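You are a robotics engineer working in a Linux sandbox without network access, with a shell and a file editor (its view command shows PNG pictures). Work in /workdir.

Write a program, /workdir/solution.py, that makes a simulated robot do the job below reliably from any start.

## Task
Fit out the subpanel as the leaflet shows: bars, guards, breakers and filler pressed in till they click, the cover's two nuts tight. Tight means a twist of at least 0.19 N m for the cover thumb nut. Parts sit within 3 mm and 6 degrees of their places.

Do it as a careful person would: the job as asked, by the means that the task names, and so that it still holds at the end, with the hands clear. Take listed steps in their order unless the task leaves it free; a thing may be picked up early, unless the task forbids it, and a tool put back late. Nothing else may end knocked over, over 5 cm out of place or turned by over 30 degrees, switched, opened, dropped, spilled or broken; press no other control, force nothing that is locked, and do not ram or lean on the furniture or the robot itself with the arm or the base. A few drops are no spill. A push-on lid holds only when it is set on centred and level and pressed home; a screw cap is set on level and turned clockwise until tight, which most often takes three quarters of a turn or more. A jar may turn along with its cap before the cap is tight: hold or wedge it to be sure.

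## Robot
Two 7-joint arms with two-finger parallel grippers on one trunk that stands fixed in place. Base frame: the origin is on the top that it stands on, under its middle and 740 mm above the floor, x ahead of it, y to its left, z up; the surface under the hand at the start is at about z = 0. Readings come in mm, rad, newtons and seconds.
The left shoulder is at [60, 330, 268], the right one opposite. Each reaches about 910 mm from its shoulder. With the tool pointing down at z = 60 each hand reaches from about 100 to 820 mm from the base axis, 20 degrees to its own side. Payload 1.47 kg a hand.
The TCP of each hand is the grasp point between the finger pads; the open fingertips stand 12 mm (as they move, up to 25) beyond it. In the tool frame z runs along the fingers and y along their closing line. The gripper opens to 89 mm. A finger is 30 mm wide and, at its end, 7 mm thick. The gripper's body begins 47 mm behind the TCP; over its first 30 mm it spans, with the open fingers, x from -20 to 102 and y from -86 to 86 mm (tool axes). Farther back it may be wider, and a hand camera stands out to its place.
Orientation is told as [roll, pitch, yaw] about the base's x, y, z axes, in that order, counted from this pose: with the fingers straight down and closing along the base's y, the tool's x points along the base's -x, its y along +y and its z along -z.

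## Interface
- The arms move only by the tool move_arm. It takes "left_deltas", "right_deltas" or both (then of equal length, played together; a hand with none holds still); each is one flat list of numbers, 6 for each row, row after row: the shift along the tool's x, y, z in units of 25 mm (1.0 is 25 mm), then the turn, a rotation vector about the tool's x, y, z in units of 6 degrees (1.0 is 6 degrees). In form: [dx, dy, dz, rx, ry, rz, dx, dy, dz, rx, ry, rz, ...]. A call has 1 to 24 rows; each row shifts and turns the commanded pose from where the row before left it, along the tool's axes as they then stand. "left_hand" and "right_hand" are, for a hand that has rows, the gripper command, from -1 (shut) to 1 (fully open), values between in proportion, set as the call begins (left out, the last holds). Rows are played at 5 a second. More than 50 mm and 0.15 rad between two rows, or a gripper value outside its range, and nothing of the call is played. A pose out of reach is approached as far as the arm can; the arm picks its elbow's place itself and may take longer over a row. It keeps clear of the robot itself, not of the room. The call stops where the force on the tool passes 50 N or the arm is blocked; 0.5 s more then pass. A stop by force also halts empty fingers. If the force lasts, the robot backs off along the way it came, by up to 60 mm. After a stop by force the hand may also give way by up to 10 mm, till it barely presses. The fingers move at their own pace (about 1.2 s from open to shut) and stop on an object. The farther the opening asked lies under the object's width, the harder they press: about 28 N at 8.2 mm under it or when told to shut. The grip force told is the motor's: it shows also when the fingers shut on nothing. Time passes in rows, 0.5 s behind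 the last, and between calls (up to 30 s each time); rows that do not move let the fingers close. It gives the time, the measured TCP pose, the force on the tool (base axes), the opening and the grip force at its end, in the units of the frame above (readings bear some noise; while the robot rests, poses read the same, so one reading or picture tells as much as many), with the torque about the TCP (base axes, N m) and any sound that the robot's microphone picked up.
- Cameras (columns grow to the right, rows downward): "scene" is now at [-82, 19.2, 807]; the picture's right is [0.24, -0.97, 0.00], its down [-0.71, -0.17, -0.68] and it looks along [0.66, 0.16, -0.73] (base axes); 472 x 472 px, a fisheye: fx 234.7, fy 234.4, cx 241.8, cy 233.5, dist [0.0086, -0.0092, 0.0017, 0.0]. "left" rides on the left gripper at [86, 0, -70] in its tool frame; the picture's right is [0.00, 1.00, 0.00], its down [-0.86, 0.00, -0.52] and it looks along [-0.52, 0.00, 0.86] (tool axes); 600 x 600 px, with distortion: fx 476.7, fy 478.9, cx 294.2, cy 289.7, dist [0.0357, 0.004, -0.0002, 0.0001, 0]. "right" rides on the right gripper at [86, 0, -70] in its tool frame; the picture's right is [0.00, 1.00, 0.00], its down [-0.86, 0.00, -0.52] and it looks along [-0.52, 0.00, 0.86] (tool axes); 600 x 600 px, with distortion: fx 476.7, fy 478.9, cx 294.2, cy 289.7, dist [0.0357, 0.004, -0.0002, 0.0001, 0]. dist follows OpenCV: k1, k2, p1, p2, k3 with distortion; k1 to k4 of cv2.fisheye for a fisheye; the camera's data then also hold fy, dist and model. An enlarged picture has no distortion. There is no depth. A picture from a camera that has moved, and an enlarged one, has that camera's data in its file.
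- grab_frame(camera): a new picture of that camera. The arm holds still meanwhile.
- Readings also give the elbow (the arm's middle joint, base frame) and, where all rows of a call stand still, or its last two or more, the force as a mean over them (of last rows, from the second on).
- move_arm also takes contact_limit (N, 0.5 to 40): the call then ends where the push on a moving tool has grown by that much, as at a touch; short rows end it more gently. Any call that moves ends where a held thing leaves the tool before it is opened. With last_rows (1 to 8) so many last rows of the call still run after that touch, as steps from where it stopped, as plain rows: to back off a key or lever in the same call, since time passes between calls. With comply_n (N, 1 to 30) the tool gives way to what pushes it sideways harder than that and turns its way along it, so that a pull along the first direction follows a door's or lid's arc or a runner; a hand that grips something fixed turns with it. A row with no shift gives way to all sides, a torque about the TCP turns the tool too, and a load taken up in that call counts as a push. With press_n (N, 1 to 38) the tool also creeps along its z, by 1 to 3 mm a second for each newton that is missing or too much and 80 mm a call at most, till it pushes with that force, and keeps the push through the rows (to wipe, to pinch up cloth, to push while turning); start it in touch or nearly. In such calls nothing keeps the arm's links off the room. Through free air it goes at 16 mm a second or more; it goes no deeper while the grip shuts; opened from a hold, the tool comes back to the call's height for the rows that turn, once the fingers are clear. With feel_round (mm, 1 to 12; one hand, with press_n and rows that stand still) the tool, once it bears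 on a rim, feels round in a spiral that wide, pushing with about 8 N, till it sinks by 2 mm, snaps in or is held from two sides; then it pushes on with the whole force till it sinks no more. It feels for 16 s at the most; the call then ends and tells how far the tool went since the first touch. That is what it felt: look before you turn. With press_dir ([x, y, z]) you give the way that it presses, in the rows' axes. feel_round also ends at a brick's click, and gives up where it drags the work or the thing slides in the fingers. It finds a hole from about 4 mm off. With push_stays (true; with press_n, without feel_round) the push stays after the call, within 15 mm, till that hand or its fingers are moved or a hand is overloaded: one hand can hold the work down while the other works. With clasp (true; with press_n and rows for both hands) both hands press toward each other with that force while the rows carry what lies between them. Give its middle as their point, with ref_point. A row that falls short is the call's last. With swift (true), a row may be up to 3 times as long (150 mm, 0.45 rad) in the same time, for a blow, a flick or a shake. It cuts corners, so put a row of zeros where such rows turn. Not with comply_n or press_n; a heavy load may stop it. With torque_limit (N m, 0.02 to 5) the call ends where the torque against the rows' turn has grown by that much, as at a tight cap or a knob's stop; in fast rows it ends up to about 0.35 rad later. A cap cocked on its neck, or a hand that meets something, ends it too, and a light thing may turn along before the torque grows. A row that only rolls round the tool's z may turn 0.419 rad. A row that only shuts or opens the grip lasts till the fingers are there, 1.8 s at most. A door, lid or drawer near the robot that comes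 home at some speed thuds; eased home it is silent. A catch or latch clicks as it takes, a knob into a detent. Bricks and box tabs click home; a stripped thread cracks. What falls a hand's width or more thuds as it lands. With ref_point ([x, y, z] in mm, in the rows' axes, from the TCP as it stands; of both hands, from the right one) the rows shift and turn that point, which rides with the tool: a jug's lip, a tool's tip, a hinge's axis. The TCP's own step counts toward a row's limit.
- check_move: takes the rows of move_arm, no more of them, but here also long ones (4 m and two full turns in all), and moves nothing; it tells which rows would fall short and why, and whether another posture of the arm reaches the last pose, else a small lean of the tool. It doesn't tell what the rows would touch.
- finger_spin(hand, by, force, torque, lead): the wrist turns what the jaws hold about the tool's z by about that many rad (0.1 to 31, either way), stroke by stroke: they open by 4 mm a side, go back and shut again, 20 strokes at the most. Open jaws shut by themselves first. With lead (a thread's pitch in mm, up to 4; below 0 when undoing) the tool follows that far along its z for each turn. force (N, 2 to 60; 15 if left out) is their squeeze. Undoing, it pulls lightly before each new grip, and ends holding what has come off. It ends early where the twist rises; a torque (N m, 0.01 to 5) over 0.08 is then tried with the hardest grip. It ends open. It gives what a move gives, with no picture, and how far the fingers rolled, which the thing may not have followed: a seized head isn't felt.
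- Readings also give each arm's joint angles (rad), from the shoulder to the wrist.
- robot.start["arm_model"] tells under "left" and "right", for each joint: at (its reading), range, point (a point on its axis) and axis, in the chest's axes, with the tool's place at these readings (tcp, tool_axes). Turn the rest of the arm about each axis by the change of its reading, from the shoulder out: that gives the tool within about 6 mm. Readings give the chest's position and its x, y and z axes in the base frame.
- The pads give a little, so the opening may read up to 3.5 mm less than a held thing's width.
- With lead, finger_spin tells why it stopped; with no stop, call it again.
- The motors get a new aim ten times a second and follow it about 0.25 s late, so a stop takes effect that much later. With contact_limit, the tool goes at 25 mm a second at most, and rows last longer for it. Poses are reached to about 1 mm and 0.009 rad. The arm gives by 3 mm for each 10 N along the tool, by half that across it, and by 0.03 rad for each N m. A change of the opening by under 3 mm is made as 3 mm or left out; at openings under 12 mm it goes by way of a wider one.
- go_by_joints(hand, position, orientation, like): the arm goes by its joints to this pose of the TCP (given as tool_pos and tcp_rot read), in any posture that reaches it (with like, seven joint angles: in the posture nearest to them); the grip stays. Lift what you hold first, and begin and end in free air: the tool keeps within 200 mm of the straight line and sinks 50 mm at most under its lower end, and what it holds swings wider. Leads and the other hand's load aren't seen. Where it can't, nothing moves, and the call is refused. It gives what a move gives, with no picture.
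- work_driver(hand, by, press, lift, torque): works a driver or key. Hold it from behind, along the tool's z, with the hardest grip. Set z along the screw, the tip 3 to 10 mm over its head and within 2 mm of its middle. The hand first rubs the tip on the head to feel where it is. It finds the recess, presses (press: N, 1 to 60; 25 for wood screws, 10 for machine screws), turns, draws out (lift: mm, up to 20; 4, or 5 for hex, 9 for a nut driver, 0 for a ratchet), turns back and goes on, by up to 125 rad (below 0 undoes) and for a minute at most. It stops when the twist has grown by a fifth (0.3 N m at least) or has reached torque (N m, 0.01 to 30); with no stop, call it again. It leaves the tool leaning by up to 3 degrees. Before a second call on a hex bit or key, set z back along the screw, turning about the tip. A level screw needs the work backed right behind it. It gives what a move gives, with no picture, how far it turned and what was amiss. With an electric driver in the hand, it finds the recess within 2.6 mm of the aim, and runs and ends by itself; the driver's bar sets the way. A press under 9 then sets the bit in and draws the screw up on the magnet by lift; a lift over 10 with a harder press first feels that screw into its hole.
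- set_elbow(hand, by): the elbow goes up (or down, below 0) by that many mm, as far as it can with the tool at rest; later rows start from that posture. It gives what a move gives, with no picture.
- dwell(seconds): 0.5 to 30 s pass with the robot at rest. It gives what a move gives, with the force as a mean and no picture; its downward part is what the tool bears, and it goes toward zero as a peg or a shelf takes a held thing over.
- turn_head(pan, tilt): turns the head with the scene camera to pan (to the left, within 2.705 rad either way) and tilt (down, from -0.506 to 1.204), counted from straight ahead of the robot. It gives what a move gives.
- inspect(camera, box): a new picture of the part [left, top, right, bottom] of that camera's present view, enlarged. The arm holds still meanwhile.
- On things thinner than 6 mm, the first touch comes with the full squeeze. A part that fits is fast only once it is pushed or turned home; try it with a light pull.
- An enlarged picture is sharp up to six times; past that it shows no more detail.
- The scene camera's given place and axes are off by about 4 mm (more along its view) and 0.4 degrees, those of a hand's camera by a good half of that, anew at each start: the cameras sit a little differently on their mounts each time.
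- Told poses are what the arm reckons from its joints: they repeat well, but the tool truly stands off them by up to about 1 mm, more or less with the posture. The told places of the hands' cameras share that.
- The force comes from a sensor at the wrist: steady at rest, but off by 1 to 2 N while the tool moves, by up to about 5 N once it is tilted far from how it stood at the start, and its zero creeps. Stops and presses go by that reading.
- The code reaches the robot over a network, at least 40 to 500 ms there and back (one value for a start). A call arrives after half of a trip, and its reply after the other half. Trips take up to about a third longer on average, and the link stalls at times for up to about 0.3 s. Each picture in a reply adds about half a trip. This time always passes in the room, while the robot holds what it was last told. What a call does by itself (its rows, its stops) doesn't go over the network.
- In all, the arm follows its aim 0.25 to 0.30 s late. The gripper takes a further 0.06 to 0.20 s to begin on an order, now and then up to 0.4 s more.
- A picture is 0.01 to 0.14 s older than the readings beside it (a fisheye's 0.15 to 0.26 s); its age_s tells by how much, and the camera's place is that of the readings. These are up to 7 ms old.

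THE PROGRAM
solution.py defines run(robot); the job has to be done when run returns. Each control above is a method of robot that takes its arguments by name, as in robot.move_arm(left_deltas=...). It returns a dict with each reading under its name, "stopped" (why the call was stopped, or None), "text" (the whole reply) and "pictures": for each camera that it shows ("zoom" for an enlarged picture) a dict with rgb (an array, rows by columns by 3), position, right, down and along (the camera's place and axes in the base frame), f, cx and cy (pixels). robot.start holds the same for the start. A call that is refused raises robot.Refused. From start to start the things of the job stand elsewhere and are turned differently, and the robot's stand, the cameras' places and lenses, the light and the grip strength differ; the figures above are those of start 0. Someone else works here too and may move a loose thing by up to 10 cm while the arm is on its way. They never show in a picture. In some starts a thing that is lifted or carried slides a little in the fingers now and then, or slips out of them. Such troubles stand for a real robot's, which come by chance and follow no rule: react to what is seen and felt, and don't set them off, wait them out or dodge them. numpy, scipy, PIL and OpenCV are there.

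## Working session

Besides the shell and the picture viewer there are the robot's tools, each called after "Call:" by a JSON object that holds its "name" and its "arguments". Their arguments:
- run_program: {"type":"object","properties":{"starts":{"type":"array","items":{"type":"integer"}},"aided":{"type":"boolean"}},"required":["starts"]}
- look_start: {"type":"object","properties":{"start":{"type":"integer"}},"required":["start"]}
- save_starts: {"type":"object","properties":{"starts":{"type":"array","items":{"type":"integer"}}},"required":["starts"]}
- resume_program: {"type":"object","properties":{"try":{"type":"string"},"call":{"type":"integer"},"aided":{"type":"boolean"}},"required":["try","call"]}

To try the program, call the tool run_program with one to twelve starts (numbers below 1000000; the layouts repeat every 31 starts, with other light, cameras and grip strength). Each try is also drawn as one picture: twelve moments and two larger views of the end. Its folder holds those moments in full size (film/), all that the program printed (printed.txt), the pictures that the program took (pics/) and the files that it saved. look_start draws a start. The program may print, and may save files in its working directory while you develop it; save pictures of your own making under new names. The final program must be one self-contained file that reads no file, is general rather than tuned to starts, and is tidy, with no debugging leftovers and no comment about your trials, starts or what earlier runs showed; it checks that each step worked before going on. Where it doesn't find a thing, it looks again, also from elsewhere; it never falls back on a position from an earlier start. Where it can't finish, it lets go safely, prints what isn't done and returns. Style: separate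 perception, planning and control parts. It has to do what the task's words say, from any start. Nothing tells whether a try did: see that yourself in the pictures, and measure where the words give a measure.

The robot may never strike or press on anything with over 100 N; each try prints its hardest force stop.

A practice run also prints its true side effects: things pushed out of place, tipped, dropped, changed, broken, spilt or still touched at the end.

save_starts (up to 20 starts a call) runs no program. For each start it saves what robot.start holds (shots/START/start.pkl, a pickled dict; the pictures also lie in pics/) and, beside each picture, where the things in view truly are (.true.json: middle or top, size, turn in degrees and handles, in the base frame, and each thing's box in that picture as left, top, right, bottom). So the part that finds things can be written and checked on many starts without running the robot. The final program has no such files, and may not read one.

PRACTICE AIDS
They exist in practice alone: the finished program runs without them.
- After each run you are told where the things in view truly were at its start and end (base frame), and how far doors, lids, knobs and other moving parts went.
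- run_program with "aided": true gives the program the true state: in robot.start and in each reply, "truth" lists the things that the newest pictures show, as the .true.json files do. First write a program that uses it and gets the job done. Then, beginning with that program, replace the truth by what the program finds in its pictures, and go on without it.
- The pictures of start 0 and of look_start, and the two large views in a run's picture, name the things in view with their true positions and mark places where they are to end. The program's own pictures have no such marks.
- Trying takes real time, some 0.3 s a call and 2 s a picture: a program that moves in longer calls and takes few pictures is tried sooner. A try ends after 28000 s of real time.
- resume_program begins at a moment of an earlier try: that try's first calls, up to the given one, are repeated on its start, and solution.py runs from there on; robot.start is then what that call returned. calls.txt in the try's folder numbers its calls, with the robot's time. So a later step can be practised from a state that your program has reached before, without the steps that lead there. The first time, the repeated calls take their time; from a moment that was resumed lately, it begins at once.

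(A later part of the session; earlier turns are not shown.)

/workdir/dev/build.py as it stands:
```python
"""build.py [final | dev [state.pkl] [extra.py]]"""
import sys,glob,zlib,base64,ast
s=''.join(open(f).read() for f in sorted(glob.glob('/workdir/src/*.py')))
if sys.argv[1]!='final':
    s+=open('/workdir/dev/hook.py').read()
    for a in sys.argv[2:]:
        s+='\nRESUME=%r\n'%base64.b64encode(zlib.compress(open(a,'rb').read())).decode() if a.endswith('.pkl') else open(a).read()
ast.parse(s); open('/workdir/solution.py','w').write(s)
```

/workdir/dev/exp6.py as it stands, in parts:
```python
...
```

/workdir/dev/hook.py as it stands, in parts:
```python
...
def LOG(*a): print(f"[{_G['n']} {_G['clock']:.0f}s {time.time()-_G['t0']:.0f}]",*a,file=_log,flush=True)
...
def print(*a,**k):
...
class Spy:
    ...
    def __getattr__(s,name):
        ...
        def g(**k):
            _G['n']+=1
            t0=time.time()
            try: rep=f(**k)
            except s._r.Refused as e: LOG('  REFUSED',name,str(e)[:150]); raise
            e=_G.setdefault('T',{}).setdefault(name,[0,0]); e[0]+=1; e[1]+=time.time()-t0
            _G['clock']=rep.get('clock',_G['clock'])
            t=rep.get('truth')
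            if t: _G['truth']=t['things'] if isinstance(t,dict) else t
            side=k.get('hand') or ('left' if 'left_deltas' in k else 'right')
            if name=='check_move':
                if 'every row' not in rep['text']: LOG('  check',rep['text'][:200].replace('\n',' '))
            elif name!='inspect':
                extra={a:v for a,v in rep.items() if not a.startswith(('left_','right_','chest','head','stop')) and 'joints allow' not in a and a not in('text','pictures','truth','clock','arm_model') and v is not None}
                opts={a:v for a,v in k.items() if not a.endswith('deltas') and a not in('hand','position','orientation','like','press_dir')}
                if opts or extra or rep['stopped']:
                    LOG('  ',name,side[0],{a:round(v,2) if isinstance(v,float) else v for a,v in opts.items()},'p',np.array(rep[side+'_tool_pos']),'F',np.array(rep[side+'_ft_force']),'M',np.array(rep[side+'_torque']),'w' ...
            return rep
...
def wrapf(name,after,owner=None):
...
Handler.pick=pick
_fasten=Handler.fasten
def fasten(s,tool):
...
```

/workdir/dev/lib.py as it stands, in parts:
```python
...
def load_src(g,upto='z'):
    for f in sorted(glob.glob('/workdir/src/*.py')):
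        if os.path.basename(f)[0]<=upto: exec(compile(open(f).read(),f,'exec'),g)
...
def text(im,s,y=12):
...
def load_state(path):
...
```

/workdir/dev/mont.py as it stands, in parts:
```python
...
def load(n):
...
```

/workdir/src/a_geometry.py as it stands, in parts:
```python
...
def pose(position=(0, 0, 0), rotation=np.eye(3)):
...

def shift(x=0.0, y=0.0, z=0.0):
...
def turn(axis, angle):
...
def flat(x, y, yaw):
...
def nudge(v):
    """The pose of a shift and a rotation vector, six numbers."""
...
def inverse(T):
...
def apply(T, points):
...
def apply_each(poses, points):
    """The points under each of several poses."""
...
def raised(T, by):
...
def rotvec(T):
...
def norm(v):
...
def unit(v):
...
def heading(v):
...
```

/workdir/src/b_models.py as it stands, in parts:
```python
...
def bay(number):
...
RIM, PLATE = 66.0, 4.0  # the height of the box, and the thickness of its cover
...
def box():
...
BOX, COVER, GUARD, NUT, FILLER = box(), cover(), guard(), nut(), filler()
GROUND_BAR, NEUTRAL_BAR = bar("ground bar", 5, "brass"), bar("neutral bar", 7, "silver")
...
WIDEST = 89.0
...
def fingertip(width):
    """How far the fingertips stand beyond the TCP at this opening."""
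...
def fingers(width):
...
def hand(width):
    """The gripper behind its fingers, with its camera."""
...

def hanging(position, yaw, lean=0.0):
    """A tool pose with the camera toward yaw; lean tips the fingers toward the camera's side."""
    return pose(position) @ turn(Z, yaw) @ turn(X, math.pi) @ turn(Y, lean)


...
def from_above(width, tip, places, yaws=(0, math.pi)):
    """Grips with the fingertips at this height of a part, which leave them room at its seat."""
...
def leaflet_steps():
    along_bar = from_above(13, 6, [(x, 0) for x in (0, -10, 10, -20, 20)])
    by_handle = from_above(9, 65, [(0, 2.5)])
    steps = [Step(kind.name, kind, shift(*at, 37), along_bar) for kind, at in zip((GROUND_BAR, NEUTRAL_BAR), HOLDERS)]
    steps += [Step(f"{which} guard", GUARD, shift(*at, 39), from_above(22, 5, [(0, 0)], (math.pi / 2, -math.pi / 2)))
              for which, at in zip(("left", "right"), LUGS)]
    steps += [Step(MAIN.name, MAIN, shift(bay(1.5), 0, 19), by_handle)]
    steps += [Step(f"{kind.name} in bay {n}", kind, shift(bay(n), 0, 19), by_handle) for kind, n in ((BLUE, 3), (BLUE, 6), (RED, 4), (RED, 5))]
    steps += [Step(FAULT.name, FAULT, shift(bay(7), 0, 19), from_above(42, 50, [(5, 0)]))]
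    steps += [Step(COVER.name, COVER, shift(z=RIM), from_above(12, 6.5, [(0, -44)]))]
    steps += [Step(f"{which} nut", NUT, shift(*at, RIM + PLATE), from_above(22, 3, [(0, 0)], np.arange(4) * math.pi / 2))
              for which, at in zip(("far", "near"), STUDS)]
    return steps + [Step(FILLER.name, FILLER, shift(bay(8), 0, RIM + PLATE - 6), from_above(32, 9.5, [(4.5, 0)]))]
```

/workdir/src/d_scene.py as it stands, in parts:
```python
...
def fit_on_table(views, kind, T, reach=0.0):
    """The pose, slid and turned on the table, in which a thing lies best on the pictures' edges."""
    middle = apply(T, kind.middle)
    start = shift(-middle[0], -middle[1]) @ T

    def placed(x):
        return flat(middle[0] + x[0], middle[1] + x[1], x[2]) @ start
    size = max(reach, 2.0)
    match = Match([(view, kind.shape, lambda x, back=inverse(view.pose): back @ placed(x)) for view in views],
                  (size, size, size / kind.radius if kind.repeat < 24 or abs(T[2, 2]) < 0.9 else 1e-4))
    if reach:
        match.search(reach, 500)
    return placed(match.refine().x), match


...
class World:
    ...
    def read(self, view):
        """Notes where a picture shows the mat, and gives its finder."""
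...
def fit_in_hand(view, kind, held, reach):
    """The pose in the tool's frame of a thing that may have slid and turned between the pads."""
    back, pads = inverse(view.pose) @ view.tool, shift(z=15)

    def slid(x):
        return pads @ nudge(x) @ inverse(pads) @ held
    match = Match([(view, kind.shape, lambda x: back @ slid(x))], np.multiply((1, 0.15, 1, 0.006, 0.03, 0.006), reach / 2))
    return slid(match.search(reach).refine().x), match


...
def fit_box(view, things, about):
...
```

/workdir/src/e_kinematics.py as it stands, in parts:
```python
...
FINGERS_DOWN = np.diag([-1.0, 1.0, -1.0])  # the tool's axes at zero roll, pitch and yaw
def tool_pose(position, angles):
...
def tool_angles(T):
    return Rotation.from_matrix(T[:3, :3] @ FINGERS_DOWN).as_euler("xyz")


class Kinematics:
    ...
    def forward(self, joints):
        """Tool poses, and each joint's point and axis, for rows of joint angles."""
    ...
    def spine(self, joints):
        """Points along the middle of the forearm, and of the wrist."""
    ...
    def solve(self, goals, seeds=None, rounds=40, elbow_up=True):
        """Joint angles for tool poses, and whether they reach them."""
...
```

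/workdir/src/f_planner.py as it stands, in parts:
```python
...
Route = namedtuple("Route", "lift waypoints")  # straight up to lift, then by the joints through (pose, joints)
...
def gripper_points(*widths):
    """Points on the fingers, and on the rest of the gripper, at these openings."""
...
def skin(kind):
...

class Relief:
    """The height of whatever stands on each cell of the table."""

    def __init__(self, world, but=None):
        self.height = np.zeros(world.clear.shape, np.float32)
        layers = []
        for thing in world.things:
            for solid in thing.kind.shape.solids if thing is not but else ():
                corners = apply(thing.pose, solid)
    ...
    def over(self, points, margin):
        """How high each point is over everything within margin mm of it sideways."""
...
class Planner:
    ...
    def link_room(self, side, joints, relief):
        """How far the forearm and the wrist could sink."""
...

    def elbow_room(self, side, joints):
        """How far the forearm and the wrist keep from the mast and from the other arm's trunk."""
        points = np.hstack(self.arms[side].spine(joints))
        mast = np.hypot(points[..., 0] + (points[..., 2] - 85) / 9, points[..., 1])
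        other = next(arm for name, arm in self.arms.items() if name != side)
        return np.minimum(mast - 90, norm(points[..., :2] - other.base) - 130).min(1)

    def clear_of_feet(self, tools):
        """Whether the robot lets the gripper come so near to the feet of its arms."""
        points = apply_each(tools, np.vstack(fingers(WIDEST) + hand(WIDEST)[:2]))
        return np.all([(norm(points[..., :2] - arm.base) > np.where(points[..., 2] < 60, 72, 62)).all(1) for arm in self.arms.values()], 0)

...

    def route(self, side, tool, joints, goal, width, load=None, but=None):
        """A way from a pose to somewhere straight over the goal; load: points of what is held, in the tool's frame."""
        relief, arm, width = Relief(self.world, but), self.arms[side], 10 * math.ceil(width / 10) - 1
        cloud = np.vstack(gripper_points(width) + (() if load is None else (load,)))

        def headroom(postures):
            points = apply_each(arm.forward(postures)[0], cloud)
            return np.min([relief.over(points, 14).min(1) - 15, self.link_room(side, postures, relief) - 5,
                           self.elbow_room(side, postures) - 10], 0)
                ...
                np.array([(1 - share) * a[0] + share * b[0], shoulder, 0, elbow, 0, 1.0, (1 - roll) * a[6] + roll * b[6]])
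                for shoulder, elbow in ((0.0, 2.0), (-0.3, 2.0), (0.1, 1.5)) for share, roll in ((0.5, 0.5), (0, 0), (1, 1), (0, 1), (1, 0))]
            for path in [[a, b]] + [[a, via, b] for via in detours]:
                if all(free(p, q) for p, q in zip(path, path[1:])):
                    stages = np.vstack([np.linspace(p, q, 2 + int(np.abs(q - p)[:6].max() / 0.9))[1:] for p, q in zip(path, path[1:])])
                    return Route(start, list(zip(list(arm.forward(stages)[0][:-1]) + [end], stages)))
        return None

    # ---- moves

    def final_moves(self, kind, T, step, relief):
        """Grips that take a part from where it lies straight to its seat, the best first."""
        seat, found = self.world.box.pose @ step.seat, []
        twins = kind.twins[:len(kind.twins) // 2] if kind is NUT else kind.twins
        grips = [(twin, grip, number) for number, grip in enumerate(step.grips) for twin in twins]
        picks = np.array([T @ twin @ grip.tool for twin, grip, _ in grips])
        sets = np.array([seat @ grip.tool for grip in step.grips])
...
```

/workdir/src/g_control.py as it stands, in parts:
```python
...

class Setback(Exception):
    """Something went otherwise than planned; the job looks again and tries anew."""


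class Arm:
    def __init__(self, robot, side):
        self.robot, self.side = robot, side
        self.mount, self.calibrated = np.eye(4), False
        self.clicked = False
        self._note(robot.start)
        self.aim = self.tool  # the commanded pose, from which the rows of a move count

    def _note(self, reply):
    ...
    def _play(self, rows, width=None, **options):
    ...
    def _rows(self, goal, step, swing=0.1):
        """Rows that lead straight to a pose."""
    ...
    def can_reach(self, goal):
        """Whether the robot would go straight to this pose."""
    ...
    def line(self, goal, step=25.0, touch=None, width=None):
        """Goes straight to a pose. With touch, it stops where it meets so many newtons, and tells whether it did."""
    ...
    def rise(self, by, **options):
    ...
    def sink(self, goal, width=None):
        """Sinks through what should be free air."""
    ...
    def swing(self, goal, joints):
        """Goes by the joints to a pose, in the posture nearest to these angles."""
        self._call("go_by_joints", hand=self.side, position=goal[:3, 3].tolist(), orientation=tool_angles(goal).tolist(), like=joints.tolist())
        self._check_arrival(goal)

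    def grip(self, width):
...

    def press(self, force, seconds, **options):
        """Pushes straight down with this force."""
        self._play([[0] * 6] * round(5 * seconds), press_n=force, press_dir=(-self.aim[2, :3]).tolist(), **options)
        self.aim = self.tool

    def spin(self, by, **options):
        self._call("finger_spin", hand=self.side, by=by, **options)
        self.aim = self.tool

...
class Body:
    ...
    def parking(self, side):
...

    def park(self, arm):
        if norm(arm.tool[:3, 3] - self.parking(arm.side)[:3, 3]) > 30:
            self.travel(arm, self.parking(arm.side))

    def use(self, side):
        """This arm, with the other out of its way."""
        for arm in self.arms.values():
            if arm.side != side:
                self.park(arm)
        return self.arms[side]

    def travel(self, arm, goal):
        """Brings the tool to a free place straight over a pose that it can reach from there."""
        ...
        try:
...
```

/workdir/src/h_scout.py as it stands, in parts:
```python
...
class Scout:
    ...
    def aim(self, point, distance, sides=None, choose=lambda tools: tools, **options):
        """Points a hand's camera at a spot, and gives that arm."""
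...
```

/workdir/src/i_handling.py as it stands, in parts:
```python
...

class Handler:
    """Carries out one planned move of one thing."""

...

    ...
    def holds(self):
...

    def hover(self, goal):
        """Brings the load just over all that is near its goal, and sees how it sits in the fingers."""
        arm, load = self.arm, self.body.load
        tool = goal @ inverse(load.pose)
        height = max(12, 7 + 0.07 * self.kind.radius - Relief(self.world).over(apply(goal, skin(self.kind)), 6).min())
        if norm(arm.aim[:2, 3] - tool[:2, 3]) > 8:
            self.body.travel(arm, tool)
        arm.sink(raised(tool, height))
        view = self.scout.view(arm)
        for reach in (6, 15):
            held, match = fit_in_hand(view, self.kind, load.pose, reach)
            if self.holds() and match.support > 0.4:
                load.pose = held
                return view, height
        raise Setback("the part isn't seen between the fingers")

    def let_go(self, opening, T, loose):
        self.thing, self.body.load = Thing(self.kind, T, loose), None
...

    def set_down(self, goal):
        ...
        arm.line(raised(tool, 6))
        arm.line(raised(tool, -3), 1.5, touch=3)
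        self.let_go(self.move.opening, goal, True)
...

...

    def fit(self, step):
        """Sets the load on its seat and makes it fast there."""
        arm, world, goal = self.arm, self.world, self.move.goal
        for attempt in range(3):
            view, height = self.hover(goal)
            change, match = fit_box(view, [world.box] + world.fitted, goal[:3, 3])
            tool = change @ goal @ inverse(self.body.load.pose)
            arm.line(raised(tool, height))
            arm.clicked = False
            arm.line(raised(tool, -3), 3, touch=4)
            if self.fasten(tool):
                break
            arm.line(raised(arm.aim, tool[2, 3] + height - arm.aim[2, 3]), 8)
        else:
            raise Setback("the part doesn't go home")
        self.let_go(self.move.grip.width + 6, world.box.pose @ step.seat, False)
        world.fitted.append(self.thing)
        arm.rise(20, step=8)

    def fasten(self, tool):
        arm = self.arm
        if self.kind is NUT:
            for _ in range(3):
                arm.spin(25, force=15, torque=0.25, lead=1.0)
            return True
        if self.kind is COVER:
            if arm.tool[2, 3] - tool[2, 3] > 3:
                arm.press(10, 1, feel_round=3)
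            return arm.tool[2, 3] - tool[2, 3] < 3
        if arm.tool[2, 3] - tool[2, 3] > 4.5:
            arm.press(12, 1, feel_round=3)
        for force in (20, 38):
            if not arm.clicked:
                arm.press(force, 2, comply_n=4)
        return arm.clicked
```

```bash
cd /workdir; cat > dev/lg.sh <<'E'
#!/bin/bash
# lg.sh run [pattern]: compact log
grep -v "contact_limit': 8\|_hand': " runs/$1/log.txt | sed 's/stopped in row \([0-9]*\) (left hand): the force on the tool changed.*/TOUCH/; s/move_arm //; s/  */ /g' | grep -E "${2:-.}" | cut -c1-${3:-260}
E
chmod +x dev/lg.sh; dev/lg.sh 021_start3 . 420; echo; dev/lg.sh 021_start96 'TOUCH|HOME|press|MISS|MOVE|in hand|pregr|box fit' 200; echo; grep -v "^\[.*STEP" runs/021_start65/log.txt | cut -c1-200 | head -20
```

```text
[73 0s 0] STEP ground bar
[78 16s 41] MOVE ground bar left from [475.77 26.33 6.5 ] r1 rest 1 lean 0>0 w 16/30 to [584. 403.55 6.5 ]
[83 25s 60] pregrasp ground bar [ 0.99 -0.43 1.07 0.01 -0.01 0.03] sup 0.68 seen 58
[91 43s 102] MISS [-0.6 -0.95 -1.69] F [-0.1 0. -0.5] 
[92 43s 105] in hand ground bar [ 0.01 -0.19 -0.2 0.07 0.38 -0.16] sup 0.77 seen 41 [0.39 0.11 0.57]
[94 47s 116] l {'contact_limit': 3} p [571.4 411.3 30.5] F [ 0. -0.1 0. ] M [ 0.01 -0.01 0. ] w 16.1 TOUCH
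[96 50s 123] STEP ground bar
[98 50s 146] MOVE ground bar left from [584. 412. 6.5] r1 rest 2 lean -7>83 w 16/30 to [575.84 393.81 36. ]
[103 64s 163] pregrasp ground bar [-2.04 0.4 0.85 -0. 0.04 0.18] sup 0.69 seen 50
[112 82s 207] in hand ground bar [ 2.1 -0.19 -1.27 0.09 0.26 -0.29] sup 0.70 seen 34 [0.8 0.13 0.99]
[114 86s 213] l {'contact_limit': 3} p [577. 418.9 57.7] F [-1.8 -1.6 -0.2] M [-0.13 -0.05 0.27] w 16.1 TOUCH
[116 88s 217] STEP ground bar
[118 88s 224] MOVE ground bar left from [584. 396. 36.] r2 rest 0 lean -30>60 w 13/27 to [584. 412. 0.]
[124 101s 241] pregrasp ground bar [-0.57 0.75 1.27 0.1 -0.03 0.71] sup 0.38 seen 71
[133 119s 276] in hand ground bar [ 0.32 -0.18 -1.22 -0.04 0.14 0.13] sup 0.54 seen 66 [0.49 0.12 0.33]
[135 123s 283] l {'contact_limit': 3} p [575.7 426.2 29.3] F [-1. -1.3 0.2] M [ 0.06 -0.12 0.2 ] w 12.9 TOUCH
[137 126s 287] STEP ground bar
[139 126s 290] MOVE ground bar left from [584. 412. 8.45] r0 final lean 0>0 w 13/27 to [263.44 -74.92 37. ]
[145 139s 310] pregrasp ground bar [ 0.14 -0.88 0.68 -0.01 -0.01 -0.04] sup 0.52 seen 71
[154 155s 342] in hand ground bar [ 0.43 -0.2 -1.93 0.05 0.39 -0.19] sup 0.60 seen 59 [0.54 0.08 0.65]
[154 155s 343] box fit [-0.12 -0.12 0.28 2.04 1.78 0.43] sup 0.72 seen 392
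[156 159s 350] l {'contact_limit': 4} p [263.9 -75.2 67.8] F [0.1 0.3 0.5] M [0.03 0.03 0. ] w 12.9 TOUCH
[156 159s 350] TOUCH [0.34 0.24 0.99] False
[157 162s 356] l {'press_n': 20, 'comply_n': 4} p [264.1 -75.4 67.4] F [-1.7 3.8 19.9] M [0.06 0.13 0.02] w 12.9 
[158 165s 363] l {'press_n': 38, 'comply_n': 4} p [263.8 -76.3 65.4] F [ 0.5 0.7 36.6] M [ 0.46 0.2 -0.04] w 12.9 
[158 165s 363] HOME False [ 0.15 -0.34 -0.08] [ 0.24 -0.86 -1.41]
[159 166s 367] MISS [ -0.4 1.1 -14.9] F [ 5.3 -10.4 5.8] clock: 165.9 | left_tool_pos: [263.4, -75.2, 65.5] | left_tcp_rot: [0.01, -0.002, -1.571] | left_ft_force: [5.3, -10.4, 5.8] | left_torque: [-0.13, -0.12, -0.03] | left_width: 12.9 | left_grip_force: 27.8 | left_joint angles: [1.037, 0.209, 0.072, 2.306, -0.038, 0.62, 2.71] | left_elbow: [114.2, 232.0, 544.0] | right
[159 166s 367] PRINT ground bar: a move fell short by 15 mm 
[161 169s 375] MISS [-3.9 7.2 -7.13] F [ 0. 0. -0.4] clock: 169.3 | left_tool_pos: [259.5, -68.0, 147.5] | left_tcp_rot: [-0.002, 0.018, -1.569] | left_ft_force: [0.0, 0.0, -0.4] | left_torque: [0.0, 0.01, -0.01] | left_width: 13.1 | left_grip_force: 27.4 | left_joint angles: [1.025, 0.035, 0.084, 2.243, -0.012, 0.881, 2.69] | left_elbow: [89.0, 274.2, 558.9] | right_t
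[161 169s 375] PRINT ground bar: a move fell short by 11 mm 
[161 169s 375] END {'go_by_joints': (18, 5.6), 'check_move': (16, 1.9), 'move_arm': (46, 4.3), 'inspect': (8, 2.1)} cpu 28

[88 39s 112] MOVE neutral bar left from [332.52 184.57 6.5 ] r1 rest 2 lean -7>83 w 16/30 to [544.16 249.81 50. ]
[92 50s 132] pregrasp neutral bar [ 0.52 0.86 1.54 0.01 0. -0.8 ] sup 0.72 seen 67
[101 66s 180] in hand neutral bar [ 0.85 0.48 -1.17 -0.16 0.31 0.5 ] sup 0.73 seen 54 [0.38 0.09 0.58]
[103 69s 189] l {'contact_limit': 3} p [543. 274.3 52.5] F [-1.2 -0.7 0.6] M [ 0.03 -0.1 0.07] w 15.8 TOUCH
[107 72s 200] MOVE neutral bar left from [536. 252. 50.] r2 rest 2 lean 60>60 w 13/27 to [549.81 243.84 50. ]
[116 86s 230] pregrasp neutral bar [-1.83 0.17 0.11 0.02 -0.08 -0.7 ] sup 0.69 seen 46
[127 107s 273] in hand neutral bar [1.53 0.46 0.01 0.13 0.37 0.3 ] sup 0.71 seen 58 [0.49 0.11 0.52]
[129 109s 278] l {'contact_limit': 3} p [557.6 268.6 57. ] F [-0.5 -0.2 0.6] M [ 0.07 -0.11 0.03] w 12.9 TOUCH
[133 112s 284] MOVE neutral bar left from [552. 252. 50.] r2 final lean 90>0 w 13/27 to [396.68 19.3 37. ]
[138 117s 293] pregrasp neutral bar [ 1.06 0.93 -0.15 -0.04 -0.11 -0.29] sup 0.64 seen 59
[148 133s 327] in hand neutral bar [ 0.3 0.45 0.44 -0.05 0.69 0.42] sup 0.77 seen 81 [0.55 0.07 0.66]
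[148 133s 328] box fit [-1.23 1.15 0.53 -3.22 0.78 0.8 ] sup 0.78 seen 437
[150 137s 335] l {'contact_limit': 4} p [395.4 -0.3 72.4] F [-0.5 -2.3 -0.8] M [-0.2 -0.12 0.02] w 12.9 TOUCH
[150 137s 335] TOUCH [-0.31 -0.97 2.92] False
[151 139s 341] l {'press_n': 20, 'comply_n': 4} p [395.5 -1.3 69.2] F [-5.2 1.6 20.1] M [-0.18 0.01 0.02] w 13.2 {'heard': 'snap'} 
[151 139s 341] HOME True [ 0.3 -0.22 -0.07] [-0.21 -1.97 -0.28]
[153 142s 346] MISS [ -1.9 2.9 -11. ] F [-0.5 0.1 0.4] clock: 141.9 | left_tool_pos: [393.6, 1.6, 78.2] | left_tcp_rot: [0.003, -0.023, 1.568] | left_ft_force: [-0.5, 0.1, 0.4] | left_torque: [-0.01, 
[155 142s 348] MOVE guard left from [180.56 18.7 9.5 ] r0 final lean 0>0 w 22/36 to [ 395.23 -115.69 39. ]
[160 150s 361] pregrasp guard [ 3.24 0.76 0.79 -0. -0. -0.82] sup 0.78 seen 38
[168 162s 391] in hand guard [ 0.92 0.44 -1.05 -0.04 -0.31 0.2 ] sup 0.85 seen 30 [0.66 0.14 0.75]
[168 162s 392] box fit [0.8 1.13 0.75 4.37 0.4 1.66] sup 0.72 seen 461
[170 165s 403] l {'contact_limit': 4} p [ 396.9 -115.6 70.1] F [-0.2 0. 1.2] M [-0.02 -0.06 0. ] w 22.1 TOUCH
[170 165s 403] TOUCH [-0.14 -0.48 0.95] False
[171 168s 411] l {'press_n': 20, 'comply_n': 4} p [ 397.3 -115.9 69.7] F [-3.5 4. 20.2] M [0.04 0.04 0. ] w 22.1 
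[172 171s 420] l {'press_n': 38, 'comply_n': 4} p [ 396.5 -115.1 68.4] F [-2.6 1.9 36.7] M [0.09 0.09 0.03] w 22.1 {'heard': 'snap'} 
[172 171s 420] HOME True [-1.31 -0.73 0.03] [-0.54 0.02 -0.75]
[174 174s 427] MISS [ -4. 2.8 -29.3] F [ 8.8 -15.9 -12.7] clock: 173.8 | left_tool_pos: [392.5, -112.3, 59.1] | left_tcp_rot: [-0.003, -0.003, -0.002] | left_ft_force: [8.8, -15.9, -12.7] | left_torqu

[88 30s 87]  calib [-0.06  1.47 -8.61 -0.79  2.72  0.86  1.81 -4.64  3.22] sup 0.70 4 [0.02 0.01 0.   0.27 0.18 0.05]
[88 30s 87] MOVE cover left from [ 285.59 -368.49   11.  ] r0 final lean 0>0 w 12/26 to [329.3  -39.64  66.  ]
[91 41s 106]    move_arm l {'contact_limit': 8, 'left_hand': -0.42} p [ 276.4 -325.5   57. ] F [0.3 0.  0.4] M [0.   0.05 0.  ] w 26.0  
[92 41s 108]  pregrasp cover [-2.52  3.1   2.44  0.   -0.09 -1.62] sup 0.20 seen 116
[92 41s 108] PRINT cover: the part has moved
[93 45s 117]    move_arm l {} p [ 275.9 -325.7  129.4] F [ 0.  -0.2  0.6] M [ 0.03 -0.01  0.  ] w 26.0 {'left hand out of reach, approached as far as the arm can': 'row 4 (row 4: the arm would meet th
[93 45s 117]   MISS [ -0.29  -0.19 -20.81] F [ 0.  -0.2  0.6] clock: 45.3 | left_tool_pos: [275.9, -325.7, 129.4] | left_tcp_rot: [0.002, 0.002, 0.213] | left_ft_force: [0.0, -0.2, 0.6] | left_torque:
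[93 45s 124] PRINT cover: the box can't be seen from enough sides
[93 45s 134] PRINT cover: the box can't be seen from enough sides
[93 45s 144] PRINT cover: the box can't be seen from enough sides
[93 45s 145] PRINT far nut: there is no route
[94 45s 203]   REFUSED go_by_joints it found no way there; nothing moved
[98 83s 220]    move_arm l {'left_hand': 1.0} p [208.3 315.7 202.6] F [ 0.8  0.6 -0.1] M [-0.08  0.11 -0.03] w 88.3  
[100 83s 239]  identify 0.31 nut rest 0 [192.55 284.31]
[100 83s 239]  examined nut rest 0 [191.5 284.6   7. ] ('cover thumb nut', [192.0, 283.0, 7.0], 0)
[100 83s 240] PRINT far nut: there is no route
[103 101s 279]  identify 0.29 nut rest 0 [192.64 285.01]
[103 101s 279]  examined nut rest 0 [193.1  284.66   7.  ] ('cover thumb nut', [192.0, 283.0, 7.0], 0)
[103 101s 280] PRINT far nut: there is no route
[106 118s 319]  identify 0.27 nut rest 0 [193.32 284.52]
```

```bash
cd /workdir; dev/lg.sh 021_start34 'TOUCH|HOME|press|REFUS|MOVE|PRINT|check' 170 | grep -v contact_limit; echo; dev/lg.sh 021_start127 'TOUCH|HOME|press|MOVE|in hand|pregr|box fit|REFUS' 170 | grep -v contact_limit| tail -17; grep "^\[160" runs/021_start3/log.txt; grep "^\[173" runs/021_start96/log.txt; python3 - <<'E'
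import numpy as np
np.set_printoptions(precision=2,suppress=True,linewidth=200)
E=np.load('/workdir/runs/021_start96/E.npy'); print(E[8:40])
E
```

```text
[88 35s 97] MOVE main breaker left from [464.36 164.78 25. ] r1 rest 0 lean -23>67 w 72/86 to [600. 412. 0.]
[106 71s 195] check left hand would fall short: row 6, 7 (row 6: joint 7 at its end (1 is at the shoulder); short by 6.0 mm and 0.349 rad; another posture of the arm reac
[107 71s 196] MOVE main breaker left from [600. 412. 36.5] r0 final lean 0>0 w 9/23 to [332.07 37.33 19. ]
[126 107s 275] TOUCH [ 0.29 -0.69 1.18] False
[127 110s 281] l {'press_n': 20, 'comply_n': 4} p [333.3 35.7 109.4] F [-1. 0.6 15.1] M [0.1 0.06 0.01] w 8.8 {'heard': 'snap'} 
[127 110s 281] HOME True [0.1 0.17 0.05] [-0.41 -0.89 -0.22]
[129 113s 287] PRINT main breaker: a move fell short by 11 mm 
[131 113s 295] MOVE blue breaker left from [443.29 281.89 12. ] r1 rest 0 lean 52>-38 w 72/86 to [440. 284. 0.]
[143 136s 330] REFUSED go_by_joints it found no way there; nothing moved
[143 136s 330] PRINT blue breaker in bay 3: the robot refused a move: it found no way there; nothing moved
[150 150s 358] PRINT blue breaker in bay 3: the robot refused a move: it found no way there; nothing moved
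[157 158s 395] MOVE blue breaker left from [445.29 283.08 12. ] r1 rest 0 lean 52>-38 w 72/86 to [424. 220. 0.]
[177 199s 468] MOVE blue breaker left from [424. 220. 36.5] r0 final lean 0>0 w 9/23 to [331.66 -0.77 19. ]
[194 231s 539] TOUCH [-0.01 -0.25 1.76] False
[195 234s 546] l {'press_n': 20, 'comply_n': 4} p [335.3 -3. 110.6] F [-2.4 3.4 18.7] M [ 0.03 0.1 -0.02] w 9.2 
[196 236s 555] l {'press_n': 38, 'comply_n': 4} p [333. -1.5 107.5] F [-2.6 4.7 38.2] M [0.28 0.23 0.02] w 9.2 {'heard': 'snap'} 
[196 236s 555] HOME True [-0.48 -0.44 0.11] [-0.61 -0.35 -1.94]
[198 241s 566] PRINT blue breaker in bay 3: a move fell short by 21 mm 
[200 241s 578] MOVE ground fault breaker left from [626.86 288.19 12. ] r1 rest 0 lean 52>-38 w 72/86 to [616. 284. 0.]
[212 269s 641] REFUSED go_by_joints it found no way there; nothing moved
[212 269s 641] PRINT ground fault breaker: the robot refused a move: it found no way there; nothing moved
[219 281s 667] PRINT ground fault breaker: the robot refused a move: it found no way there; nothing moved
[226 288s 710] MOVE ground fault breaker left from [627.25 290.58 12. ] r1 rest 0 lean 52>-38 w 72/86 to [616. 284. 0.]
[246 328s 793] check left hand would fall short: row 4, 5, 6 (row 4: joint 7 at its end (1 is at the shoulder); short by 56.0 mm and 0.332 rad; another posture of the arm
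[246 328s 793] MOVE ground fault breaker left from [616. 284. 36.5] r0 final lean 0>0 w 42/56 to [ 330.57 -102.36 19. ]
[263 362s 870] TOUCH [-0.21 -0.1 1.86] False
[264 365s 877] l {'press_n': 20, 'comply_n': 4} p [ 332.2 -110.7 94.3] F [-1.8 2.6 19.3] M [0.18 0.12 0.02] w 42.0 
[265 368s 885] l {'press_n': 38, 'comply_n': 4} p [ 330.9 -110.7 87.9] F [-1.7 2.7 32.9] M [0.14 0.11 0.04] w 42.0 {'heard': 'snap'} 
[265 368s 885] HOME True [0.31 0.08 0.02] [-0.31 -2.4 -5.04]
[267 371s 894] PRINT ground fault breaker: a move fell short by 23 mm 
[267 371s 894] END {'go_by_joints': (43, 6.1), 'check_move': (30, 2.2), 'inspect': (24, 2.0), 'move_arm': (95, 4.8)} cpu 56

[144 135s 321] TOUCH [0.19 0.08 1.62] False
[145 138s 328] l {'press_n': 20, 'comply_n': 4} p [334.8 -54.3 110.6] F [-3.2 2.9 19.8] M [ 0.17 0.03 -0.01] w 8.8 
[146 140s 335] l {'press_n': 38, 'comply_n': 4} p [332.7 -53.1 107. ] F [-1.9 2.6 35.6] M [ 0.33 0.16 -0.03] w 9.2 {'heard': 'snap'} 
[146 140s 335] HOME True [-0.4 -0.65 -0.05] [-0.71 -0.92 -2.48]
[150 144s 345] MOVE cover left from [ 285.59 -368.49 11. ] r0 final lean 0>0 w 12/26 to [330.16 -39.91 66. ]
[156 153s 361] pregrasp cover [ 1.44 -0.74 0.96 0.09 0.14 -0.15] sup 0.78 seen 108
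[165 164s 388] in hand cover [ 1.98 0.48 1.5 0.21 -11.73 0.33] sup 0.80 seen 86 [0.21 0.08 0.13]
[165 164s 388] box fit [-0.18 -0.1 0.32 -4.06 4.71 -0.3 ] sup 0.51 seen 403
[167 170s 401] TOUCH [ 0.03 -0.71 0.63] False
[167 170s 401] HOME True [-0.02 -0.23 -0.1 ] [ 0.03 -0.71 0.63]
[186 207s 480] MOVE filler right from [141.17 120.08 9. ] r0 final lean 0>0 w 32/46 to [ 329.97 -128.81 64. ]
[190 217s 499] pregrasp filler [ 2.73 0.9 -0.33 0.02 -0. 0.5 ] sup 0.61 seen 65
[198 230s 531] in hand filler [ 0.71 -0.28 0.88 0.1 1.65 -0.02] sup 0.69 seen 50 [0.55 0.18 0.71]
[198 230s 531] box fit [ 0.19 0.12 -0.63 -2.16 -2.29 4.73] sup 0.48 seen 208
[200 234s 540] TOUCH [-0.44 0.06 3.59] False
[201 237s 551] r {'press_n': 20, 'comply_n': 4} p [ 331. -132.6 100.5] F [-0.9 -1.7 18.5] M [0.14 0.19 0.04] w 32.0 {'heard': 'snap'} 
[201 237s 551] HOME True [ 0.68 -0.17 0.27] [0.66 0.76 1.69]
[160 167s 369]    move_arm l {'left_hand': -0.98} p [263.4 -75.2  65.5] F [  5.2 -10.4   5.9] M [-0.14 -0.14 -0.03] w 12.9  
[173 172s 425]    move_arm l {'left_hand': -0.37} p [ 396.5 -115.    68.2] F [-0.3  0.2  0.3] M [-0.02 -0.06  0.01] w 27.7  
[[ 87.     0.05   0.04   0.27  -0.     0.14   0.03]
 [ 89.    -0.07   0.33   0.16  -0.04   0.11   0.22]
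 [ 91.    -0.37   0.53  -0.17  -0.16   0.12   0.11]
 [ 93.     0.54   0.4   -0.51  -0.15   0.06  -0.19]
 [ 94.    -0.06   0.3   -0.6   -0.19   0.17  -0.11]
 [ 96.    -0.46   0.5    0.33  -0.19   0.17  -0.11]
 [ 97.     0.04  -0.06   0.13  -0.24  -0.13   0.09]
 [ 98.    -0.01   0.36   0.21  -0.07   0.2    0.01]
 [100.     0.59   1.06  -0.59  -0.09   0.13   0.01]
 [102.     0.15   1.19  -0.26   0.21   0.11  -0.18]
 [105.     0.45   0.99   0.3    0.09   0.12  -0.12]
 [108.     0.05   0.19  -0.25   0.1    0.16  -0.18]
 [109.     0.32   0.2    0.29  -0.    -0.24   0.04]
 [110.    -0.04  -0.48  -0.41   0.06   0.09  -0.21]
 [111.    -0.23   0.23   0.04   0.19  -0.07   0.02]
 [112.    -0.18  -0.43   0.33   0.05   0.01   0.12]
 [113.    -0.35  -0.07  -0.13  -0.08   0.15  -0.19]
 [115.     0.15  -0.37   0.02  -0.08   0.15  -0.19]
 [117.    -0.27  -0.64  -0.37  -0.07   0.22   0.05]
 [118.    -1.07   0.06  -0.55  -0.07   0.22  -0.07]
 [120.    -1.67   0.56  -0.36  -0.08   0.17   0.05]
 [121.    -0.3    0.51   0.37  -0.03   0.07   0.06]
 [122.     0.     0.27  -0.21   0.09  -0.18   0.15]
 [123.     0.06   0.78   0.47  -0.16  -0.08   0.1 ]
 [124.     0.33  -0.35   0.23  -0.08   0.11   0.02]
 [126.    -0.27  -0.15  -1.27  -0.08   0.11   0.14]
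 [128.     0.37  -0.83  -1.23   0.05  -0.2    0.  ]
 [131.     0.07  -0.03   0.2    0.12  -0.16   0.02]
 [134.    -0.63  -0.63   0.09   0.13  -0.1    0.04]
 [135.    -0.15  -0.01   0.1   -0.01  -0.01  -0.29]
 [137.     0.05  -0.11   0.2   -0.    -0.01  -0.23]
 [139.    -0.19  -0.13  -0.64   0.04   0.1    0.01]]
```

```bash
cd /workdir; export OMP_NUM_THREADS=1 OPENBLAS_NUM_THREADS=1; cat > dev/ed.py <<'E'
def sub(f,a,b):
    f=f if '/' in f else [x for x in __import__('glob').glob('/workdir/src/*.py') if x.split('/')[-1].startswith(f)][0]
    s=open(f).read(); assert s.count(a)==1,(f,s.count(a),a); open(f,'w').write(s.replace(a,b))
def between(f,a,z,b):
    """replaces from a up to (not including) z; z None: to the end"""
    f=f if '/' in f else [x for x in __import__('glob').glob('/workdir/src/*.py') if x.split('/')[-1].startswith(f)][0]
    s=open(f).read(); assert s.count(a)==1,(f,s.count(a),a); i=s.index(a); j=len(s) if z is None else s.index(z,i+len(a)); open(f,'w').write(s[:i]+b+s[j:])
E
python3 - <<'E'
import sys; sys.path.insert(0,'dev')
from ed import *
sub('b','shift(bay(8), 0, RIM + PLATE - 6)','shift(bay(8), 0, RIM)')
sub('b','from_above(42, 50, [(5, 0)])','from_above(42, 46, [(5, 0)])')
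sub('e','''    return Rotation.from_matrix(T[:3, :3] @ FINGERS_DOWN).as_euler("xyz")
''','''    R = T[:3, :3] @ FINGERS_DOWN
    yaw = math.atan2(R[1, 0], R[0, 0])
    rest = flat(0, 0, -yaw)[:3, :3] @ R
    return [math.atan2(-rest[1, 2], rest[1, 1]), math.atan2(-rest[2, 0], rest[0, 0]), yaw]
''')
sub('g','tool_angles(goal).tolist()','tool_angles(goal)')
between('f','    def elbow_room(','    def clear_of_feet','''    def elbow_room(self, side, joints):
        """How far the forearm, the wrist and the gripper keep from the mast and from the other arm's trunk."""
        arm, other = self.arms[side], next(arm for name, arm in self.arms.items() if name != side)
        room = []
        for points, radius in ((np.hstack(arm.spine(joints)), 50), (apply_each(arm.forward(joints)[0], np.vstack(hand(WIDEST))), 0)):
            mast = np.hypot(points[..., 0] + (points[..., 2] - 85) / 9, points[..., 1]) - 40
            trunk = norm(points[..., :2] - other.base) - np.interp(points[..., 2] + radius, (150, 200), (60, 105))
            room.append(np.minimum(mast, trunk).min(1) - radius)
        return np.minimum(*room)

''')
between('f','    def route(','    # ---- moves','''    def shaft(self, side, tool, joints):
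        """The poses straight over this one that the arm can rise through, with their joint angles."""
        tools = np.array([raised(tool, by) for by in range(0, 400, 10)])
        postures, ok = self.arms[side].solve(tools, joints, 14, False)
        room = self.elbow_room(side, postures)
        ok &= (room > min(0, room[0]) - 1) & (np.abs(np.diff(postures, axis=0, prepend=postures[:1])).max(1) < 0.25)
        return list(zip(tools, postures))[:1 + np.cumprod(ok[1:]).sum()]

    def stages(self, side, a, b):
        """Cuts a move by the joints into pieces that keep the tool near a straight line; gives their ends."""
        path = self.arms[side].forward(np.linspace(a, b, 9))[0][:, :3, 3]
        straight = norm(path - np.linspace(path[0], path[-1], 9)).max() < 120 and path[:, 2].min() > path[(0, -1), 2].min() - 25
        if straight and np.abs(b - a)[:6].max() < 1.5:
            return [b]
        return self.stages(side, a, (a + b) / 2) + self.stages(side, (a + b) / 2, b)

    def route(self, side, tool, joints, goal, width, load=None, may_rise=True):
        """A way from a pose to somewhere straight over the goal; load: a held thing, with its pose in the tool's frame."""
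        relief, arm = Relief(self.world), self.arms[side]
        cloud = np.vstack(gripper_points(10 * math.ceil(width / 10) - 1) + ((swept(load),) if load else ()))

        def headroom(postures):
            points = apply_each(arm.forward(postures)[0], cloud)
            return np.min([relief.over(points, 14).min(1) - 15, self.link_room(side, postures, relief) - 5,
                           self.elbow_room(side, postures) - 10], 0)

        def free(a, b):
            room = headroom(np.linspace(a, b, 4 + int(np.abs(b - a).max() / 0.05)))
            return room.min() >= min(0, room[0], room[-1]) - 1

        def lifted(shaft, height):
            points = apply(shaft[0][0], cloud)
            by = max(height - points[:, 2].min(), min(130 - points[:, 2].min(), 20 - relief.over(points, 14).min()))
            return shaft[int(np.clip(math.ceil(by / 10), 0, len(shaft) - 1))]

        target, awkward = self.reach(side, goal, relief, 20)
        if np.isinf(awkward[0]):
            return None
        up, down = self.shaft(side, tool, joints)[:None if may_rise else 1], self.shaft(side, goal, target[0])
        for height in (80, 125, 180, 250, 320):
            (start, a), (end, b) = lifted(up, height), lifted(down, height)
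            detours = [] if height < 125 else [
                np.array([(1 - share) * a[0] + share * b[0], shoulder, 0, elbow, 0, 1.0, (1 - roll) * a[6] + roll * b[6]])
                for shoulder, elbow in ((0.0, 2.0), (-0.3, 2.0), (0.1, 1.5)) for share, roll in ((0.5, 0.5), (0, 0), (1, 1), (0, 1), (1, 0))]
            for path in [[a, b]] + [[a, via, b] for via in detours]:
                if all(free(p, q) for p, q in zip(path, path[1:])):
                    stages = [stage for p, q in zip(path, path[1:]) for stage in self.stages(side, p, q)]
                    return Route(start, list(zip(list(arm.forward(stages)[0][:-1]) + [end], stages)))
        return None

''')
sub('f','''class Relief:''','''def swept(load):
    """Points in the tool's frame that a held thing may take up if it turns a little between the pads."""
    return np.vstack([apply(about_pads(turn(Y, angle)) @ load.pose, skin(load.kind)) for angle in (-0.22, 0, 0.22)])


class Relief:''')
sub('b','''def hanging(''','''def about_pads(T):
    """A motion about the middle of the pads, in the tool's frame."""
    return shift(z=15) @ T @ shift(z=-15)


def hanging(''')
between('d','    back, pads = inverse(view.pose) @ view.tool, shift(z=15)','    match = Match','''    back = inverse(view.pose) @ view.tool

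    def slid(x):
        return about_pads(nudge(x)) @ held
''')
between('g','    def press(','    def spin(','''    def settle(self, goal):
        """Goes to a pose, and makes up for what the readings show it to be off sideways."""
        self.line(goal)
        for _ in range(2):
            miss = (goal - self.tool)[:2, 3]
            if norm(miss) > 0.3:
                self.line(shift(*miss) @ self.aim)

    def press(self, forces):
        """Leans on what the tool touches with each of these forces in turn, straight down, till it clicks."""
        outward = np.append(unit(self.tool[:2, 3] - self.base), 0)
        give = GIVE * (np.eye(3) + 0.35 * (np.outer(outward, Z) + np.outer(Z, outward)))
        for force in forces:
            if not self.clicked:
                goal = pose(-give @ (force * Z - self.force + self.tare)) @ self.aim
                self._play(self._rows(goal, 3))
                self.aim = self.tool if self.stopped else goal
        self.line(pose(self.tool[:3, 3], self.aim[:3, :3]), 10)

    def touch(self, goal, step, force):
        """Goes slowly toward a pose till it meets something; tells whether it did."""
        self.tare, self.clicked = self.force, False
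        return self.line(goal, step, force)

''')
sub('g','''        self.clicked = False
        self._note(robot.start)''','''        self.base = np.array(robot.start["arm_model"][side]["point"][0][:2])
        self.clicked, self.tare = False, np.zeros(3)
        self._note(robot.start)''')
sub('g','''class Setback(''','''GIVE = 0.55  # how far the arm gives, in mm for each newton


class Setback(''')
between('g','    def park(','    def use(','''    def park(self, arm):
        if norm(arm.tool[:3, 3] - self.parking(arm.side)[:3, 3]) > 30:
            self.planner.refused[:] = [entry for entry in self.planner.refused if entry[1][2, 3] < 370]
            self.travel(arm, self.parking(arm.side))

''')
between('g','    def travel(',None,'''    def travel(self, arm, goal, may_rise=True):
        """Brings the tool to a free place straight over a pose that it can reach from there."""
        route = self.planner.route(arm.side, arm.aim, arm.joints, goal, arm.width, self.load, may_rise)
        if route and route.lift[2, 3] > arm.aim[2, 3] + 1:
            try:
                arm.line(route.lift)
            except Setback:
                if arm.stopped:
                    raise
                return self.travel(arm, goal, False)
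        arm.stopped = ""
        try:
            if route is None:
                raise Setback("there is no route")
            for waypoint in route.waypoints:
                arm.swing(*waypoint)
            if arm.aim[2, 3] > goal[2, 3] + 1 and not arm.can_reach(goal):
                raise Setback("a pose is out of reach")
        except Setback:
            if not arm.stopped:
                self.planner.refused.append((arm.side, goal))
            raise
''')
between('i','    def hover(','    def let_go(','''    def hover(self, goal):
        """Brings the load just over all that is near its goal, and sees how it sits in the fingers."""
        arm, load = self.arm, self.body.load
        tool = goal @ inverse(load.pose)
        height = max(12, 6 - Relief(self.world).over(apply(tool, swept(load)), 6).min())
        if norm(arm.aim[:2, 3] - tool[:2, 3]) > 15 or norm(rotvec(inverse(arm.aim) @ tool)) > 0.4:
            self.body.travel(arm, tool)
        arm.sink(raised(tool, height))
        view = self.scout.view(arm)
        for reach in (6, 15):
            held, match = fit_in_hand(view, self.kind, load.pose, reach)
            if self.holds() and match.support > 0.4:
                slide, load.pose = norm(apply(held - load.pose, self.kind.shape.corners)).max(), held
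                return view, height, slide
        raise Setback("the part isn't seen between the fingers")

''')
sub('i','arm.line(raised(tool, -3), 1.5, touch=3)','arm.touch(raised(tool, -3), 1.5, 3)')
between('i','    def fit(',None,'''    def fit(self, step):
        """Sets the load on its seat and makes it fast there."""
        arm, kind = self.arm, self.kind
        seat = self.set_on_seat()
        if kind is NUT:
            fast = self.screw_down(seat)
        elif kind in (GROUND_BAR, NEUTRAL_BAR, GUARD):  # these would slide in the fingers under the whole push
            arm.press(FORCES[:1])
            self.release(step)
            fast = arm.clicked or self.press_on_top(seat)
        else:
            if kind is not COVER:
                arm.press(FORCES)
            fast = arm.clicked or kind is COVER
        if not fast:
            raise Setback("the part doesn't go home")
        if self.body.load:
            self.release(step)
        self.world.fitted.append(self.thing)

    def set_on_seat(self):
        """Lowers the load till it rests on its seat; gives the seat's pose as this arm sees it."""
        arm, world, goal = self.arm, self.world, self.move.goal
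        for miss in ((0, 0), (0, 0), (1.2, 0), (-1.2, 0), (0, 1.2), (0, -1.2)):
            view, height, slide = self.hover(goal)
            if slide > 6:
                view, height, slide = self.hover(goal)
            seat = fit_box(view, [world.box] + world.fitted, goal[:3, 3])[0] @ goal
            tool = shift(*miss) @ seat @ inverse(self.body.load.pose)
            arm.settle(raised(tool, height))
            arm.touch(raised(tool, -3), 3, 4)
            if arm.tool[2, 3] - tool[2, 3] < (4.5 if self.kind is not NUT else 20):
                return seat
            arm.rise(tool[2, 3] + height - arm.aim[2, 3], step=8)
        raise Setback("the part doesn't find its seat")

    def release(self, step):
        self.let_go(self.move.grip.width + 6, self.world.box.pose @ step.seat, False)
        self.arm.rise(22, step=8)

    def press_on_top(self, seat):
        arm = self.arm
        top = hanging(apply(seat, (0, 0, self.kind.shape.high[2] + fingertip(0))), heading(arm.aim[:, 0]))
        arm.grip(0)
        arm.line(raised(top, 6))
        arm.touch(raised(top, -3), 1.5, 3)
        arm.press(FORCES)
        arm.rise(15, step=8)
        return arm.clicked

    def screw_down(self, seat):
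        for _ in range(3):
            self.arm.spin(25, force=15, torque=0.25, lead=1.0)
            if "no stop" not in self.arm.text and "torque" in self.arm.text.split("chest")[-1]:
                break
        return True
''')
sub('i','class Handler:','FORCES = (12, 22, 31, 39, 46)  # the steps by which a push grows till a part clicks\n\n\nclass Handler:')
k='/workdir/dev/hook.py'
between(k,'_fasten=Handler.fasten','_arr=','''def _on(seat,s): LOG(' TOUCH',(s.arm.tool@s.body.load.pose-seat)[:3,3],s.arm.clicked)
wrapf('set_on_seat',_on,Handler)
''')
sub(k,"                if opts or extra or rep['stopped']:","                if opts or extra or rep['stopped'] or norm(np.array(rep[side+'_ft_force']))>6:")
sub(k,"LOG('  REFUSED',name,str(e)[:150])","LOG('  REFUSED',name,str(e)[:150],{a:np.array(v) for a,v in k.items() if a in('position','like')},[a.joints for a in _G['job'].body.arms.values() if a.side==k.get('hand')])")
sub(k,"if 'every row' not in rep['text']:","if 'every row' not in rep['text'] and 'another posture' not in rep['text']:")
E
python3 - <<'E'
import sys; sys.path.insert(0,'/workdir/dev')
from lib import *
rng=np.random.default_rng(1)
for T in [pose(rotation=Rotation.random(random_state=k).as_matrix()) for k in range(50)]+[hanging((0,0,0),a,s*math.pi/2) for a in (0,1,2.5) for s in (1,-1)]:
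    assert np.abs(tool_pose((0,0,0),tool_angles(T))-T).max()<1e-7
w,P,steps,d=load_state('runs/016_start3/s0073.pkl')
rel=Relief(w)
t0=time.process_time()
for side in P.arms:
    base=P.arms[side].base
    park=hanging((base[0], base[1] + math.copysign(500, base[1]), 380), math.copysign(math.pi / 2, base[1]))
    a=hanging((276,-325,57),0.2+math.pi)
    j,c=P.reach(side,a,rel); print(side,c)
    r=P.route(side,a,j[0],park,26); print(r and (r.lift[:3,3],[x[0][:3,3] for x in r.waypoints]))
print(time.process_time()-t0)
E
sed -i '$d' dev/exp6.py; echo 'SUBSETS={333:[0,2],276:[4,5,9],262:[10,11,12],384.6:[1,3],293.8:[10,12,11,13]}' >> dev/exp6.py; python3 dev/build.py dev runs/016_start3/s0073.pkl dev/exp6.py
```

```text
left [inf]
(array([ 276., -325.,   87.]), [array([579.39,  -8.91, 272.66]), array([547.52, 329.57, 405.31]), array([412.27, 681.87, 393.1 ]), array([ 60.1, 830. , 380. ])])
right [0.82]
(array([ 276., -325.,  107.]), [array([ 376.1 , -514.27,  294.37]), array([  60.1, -830. ,  380. ])])
1.3728126990000002
```

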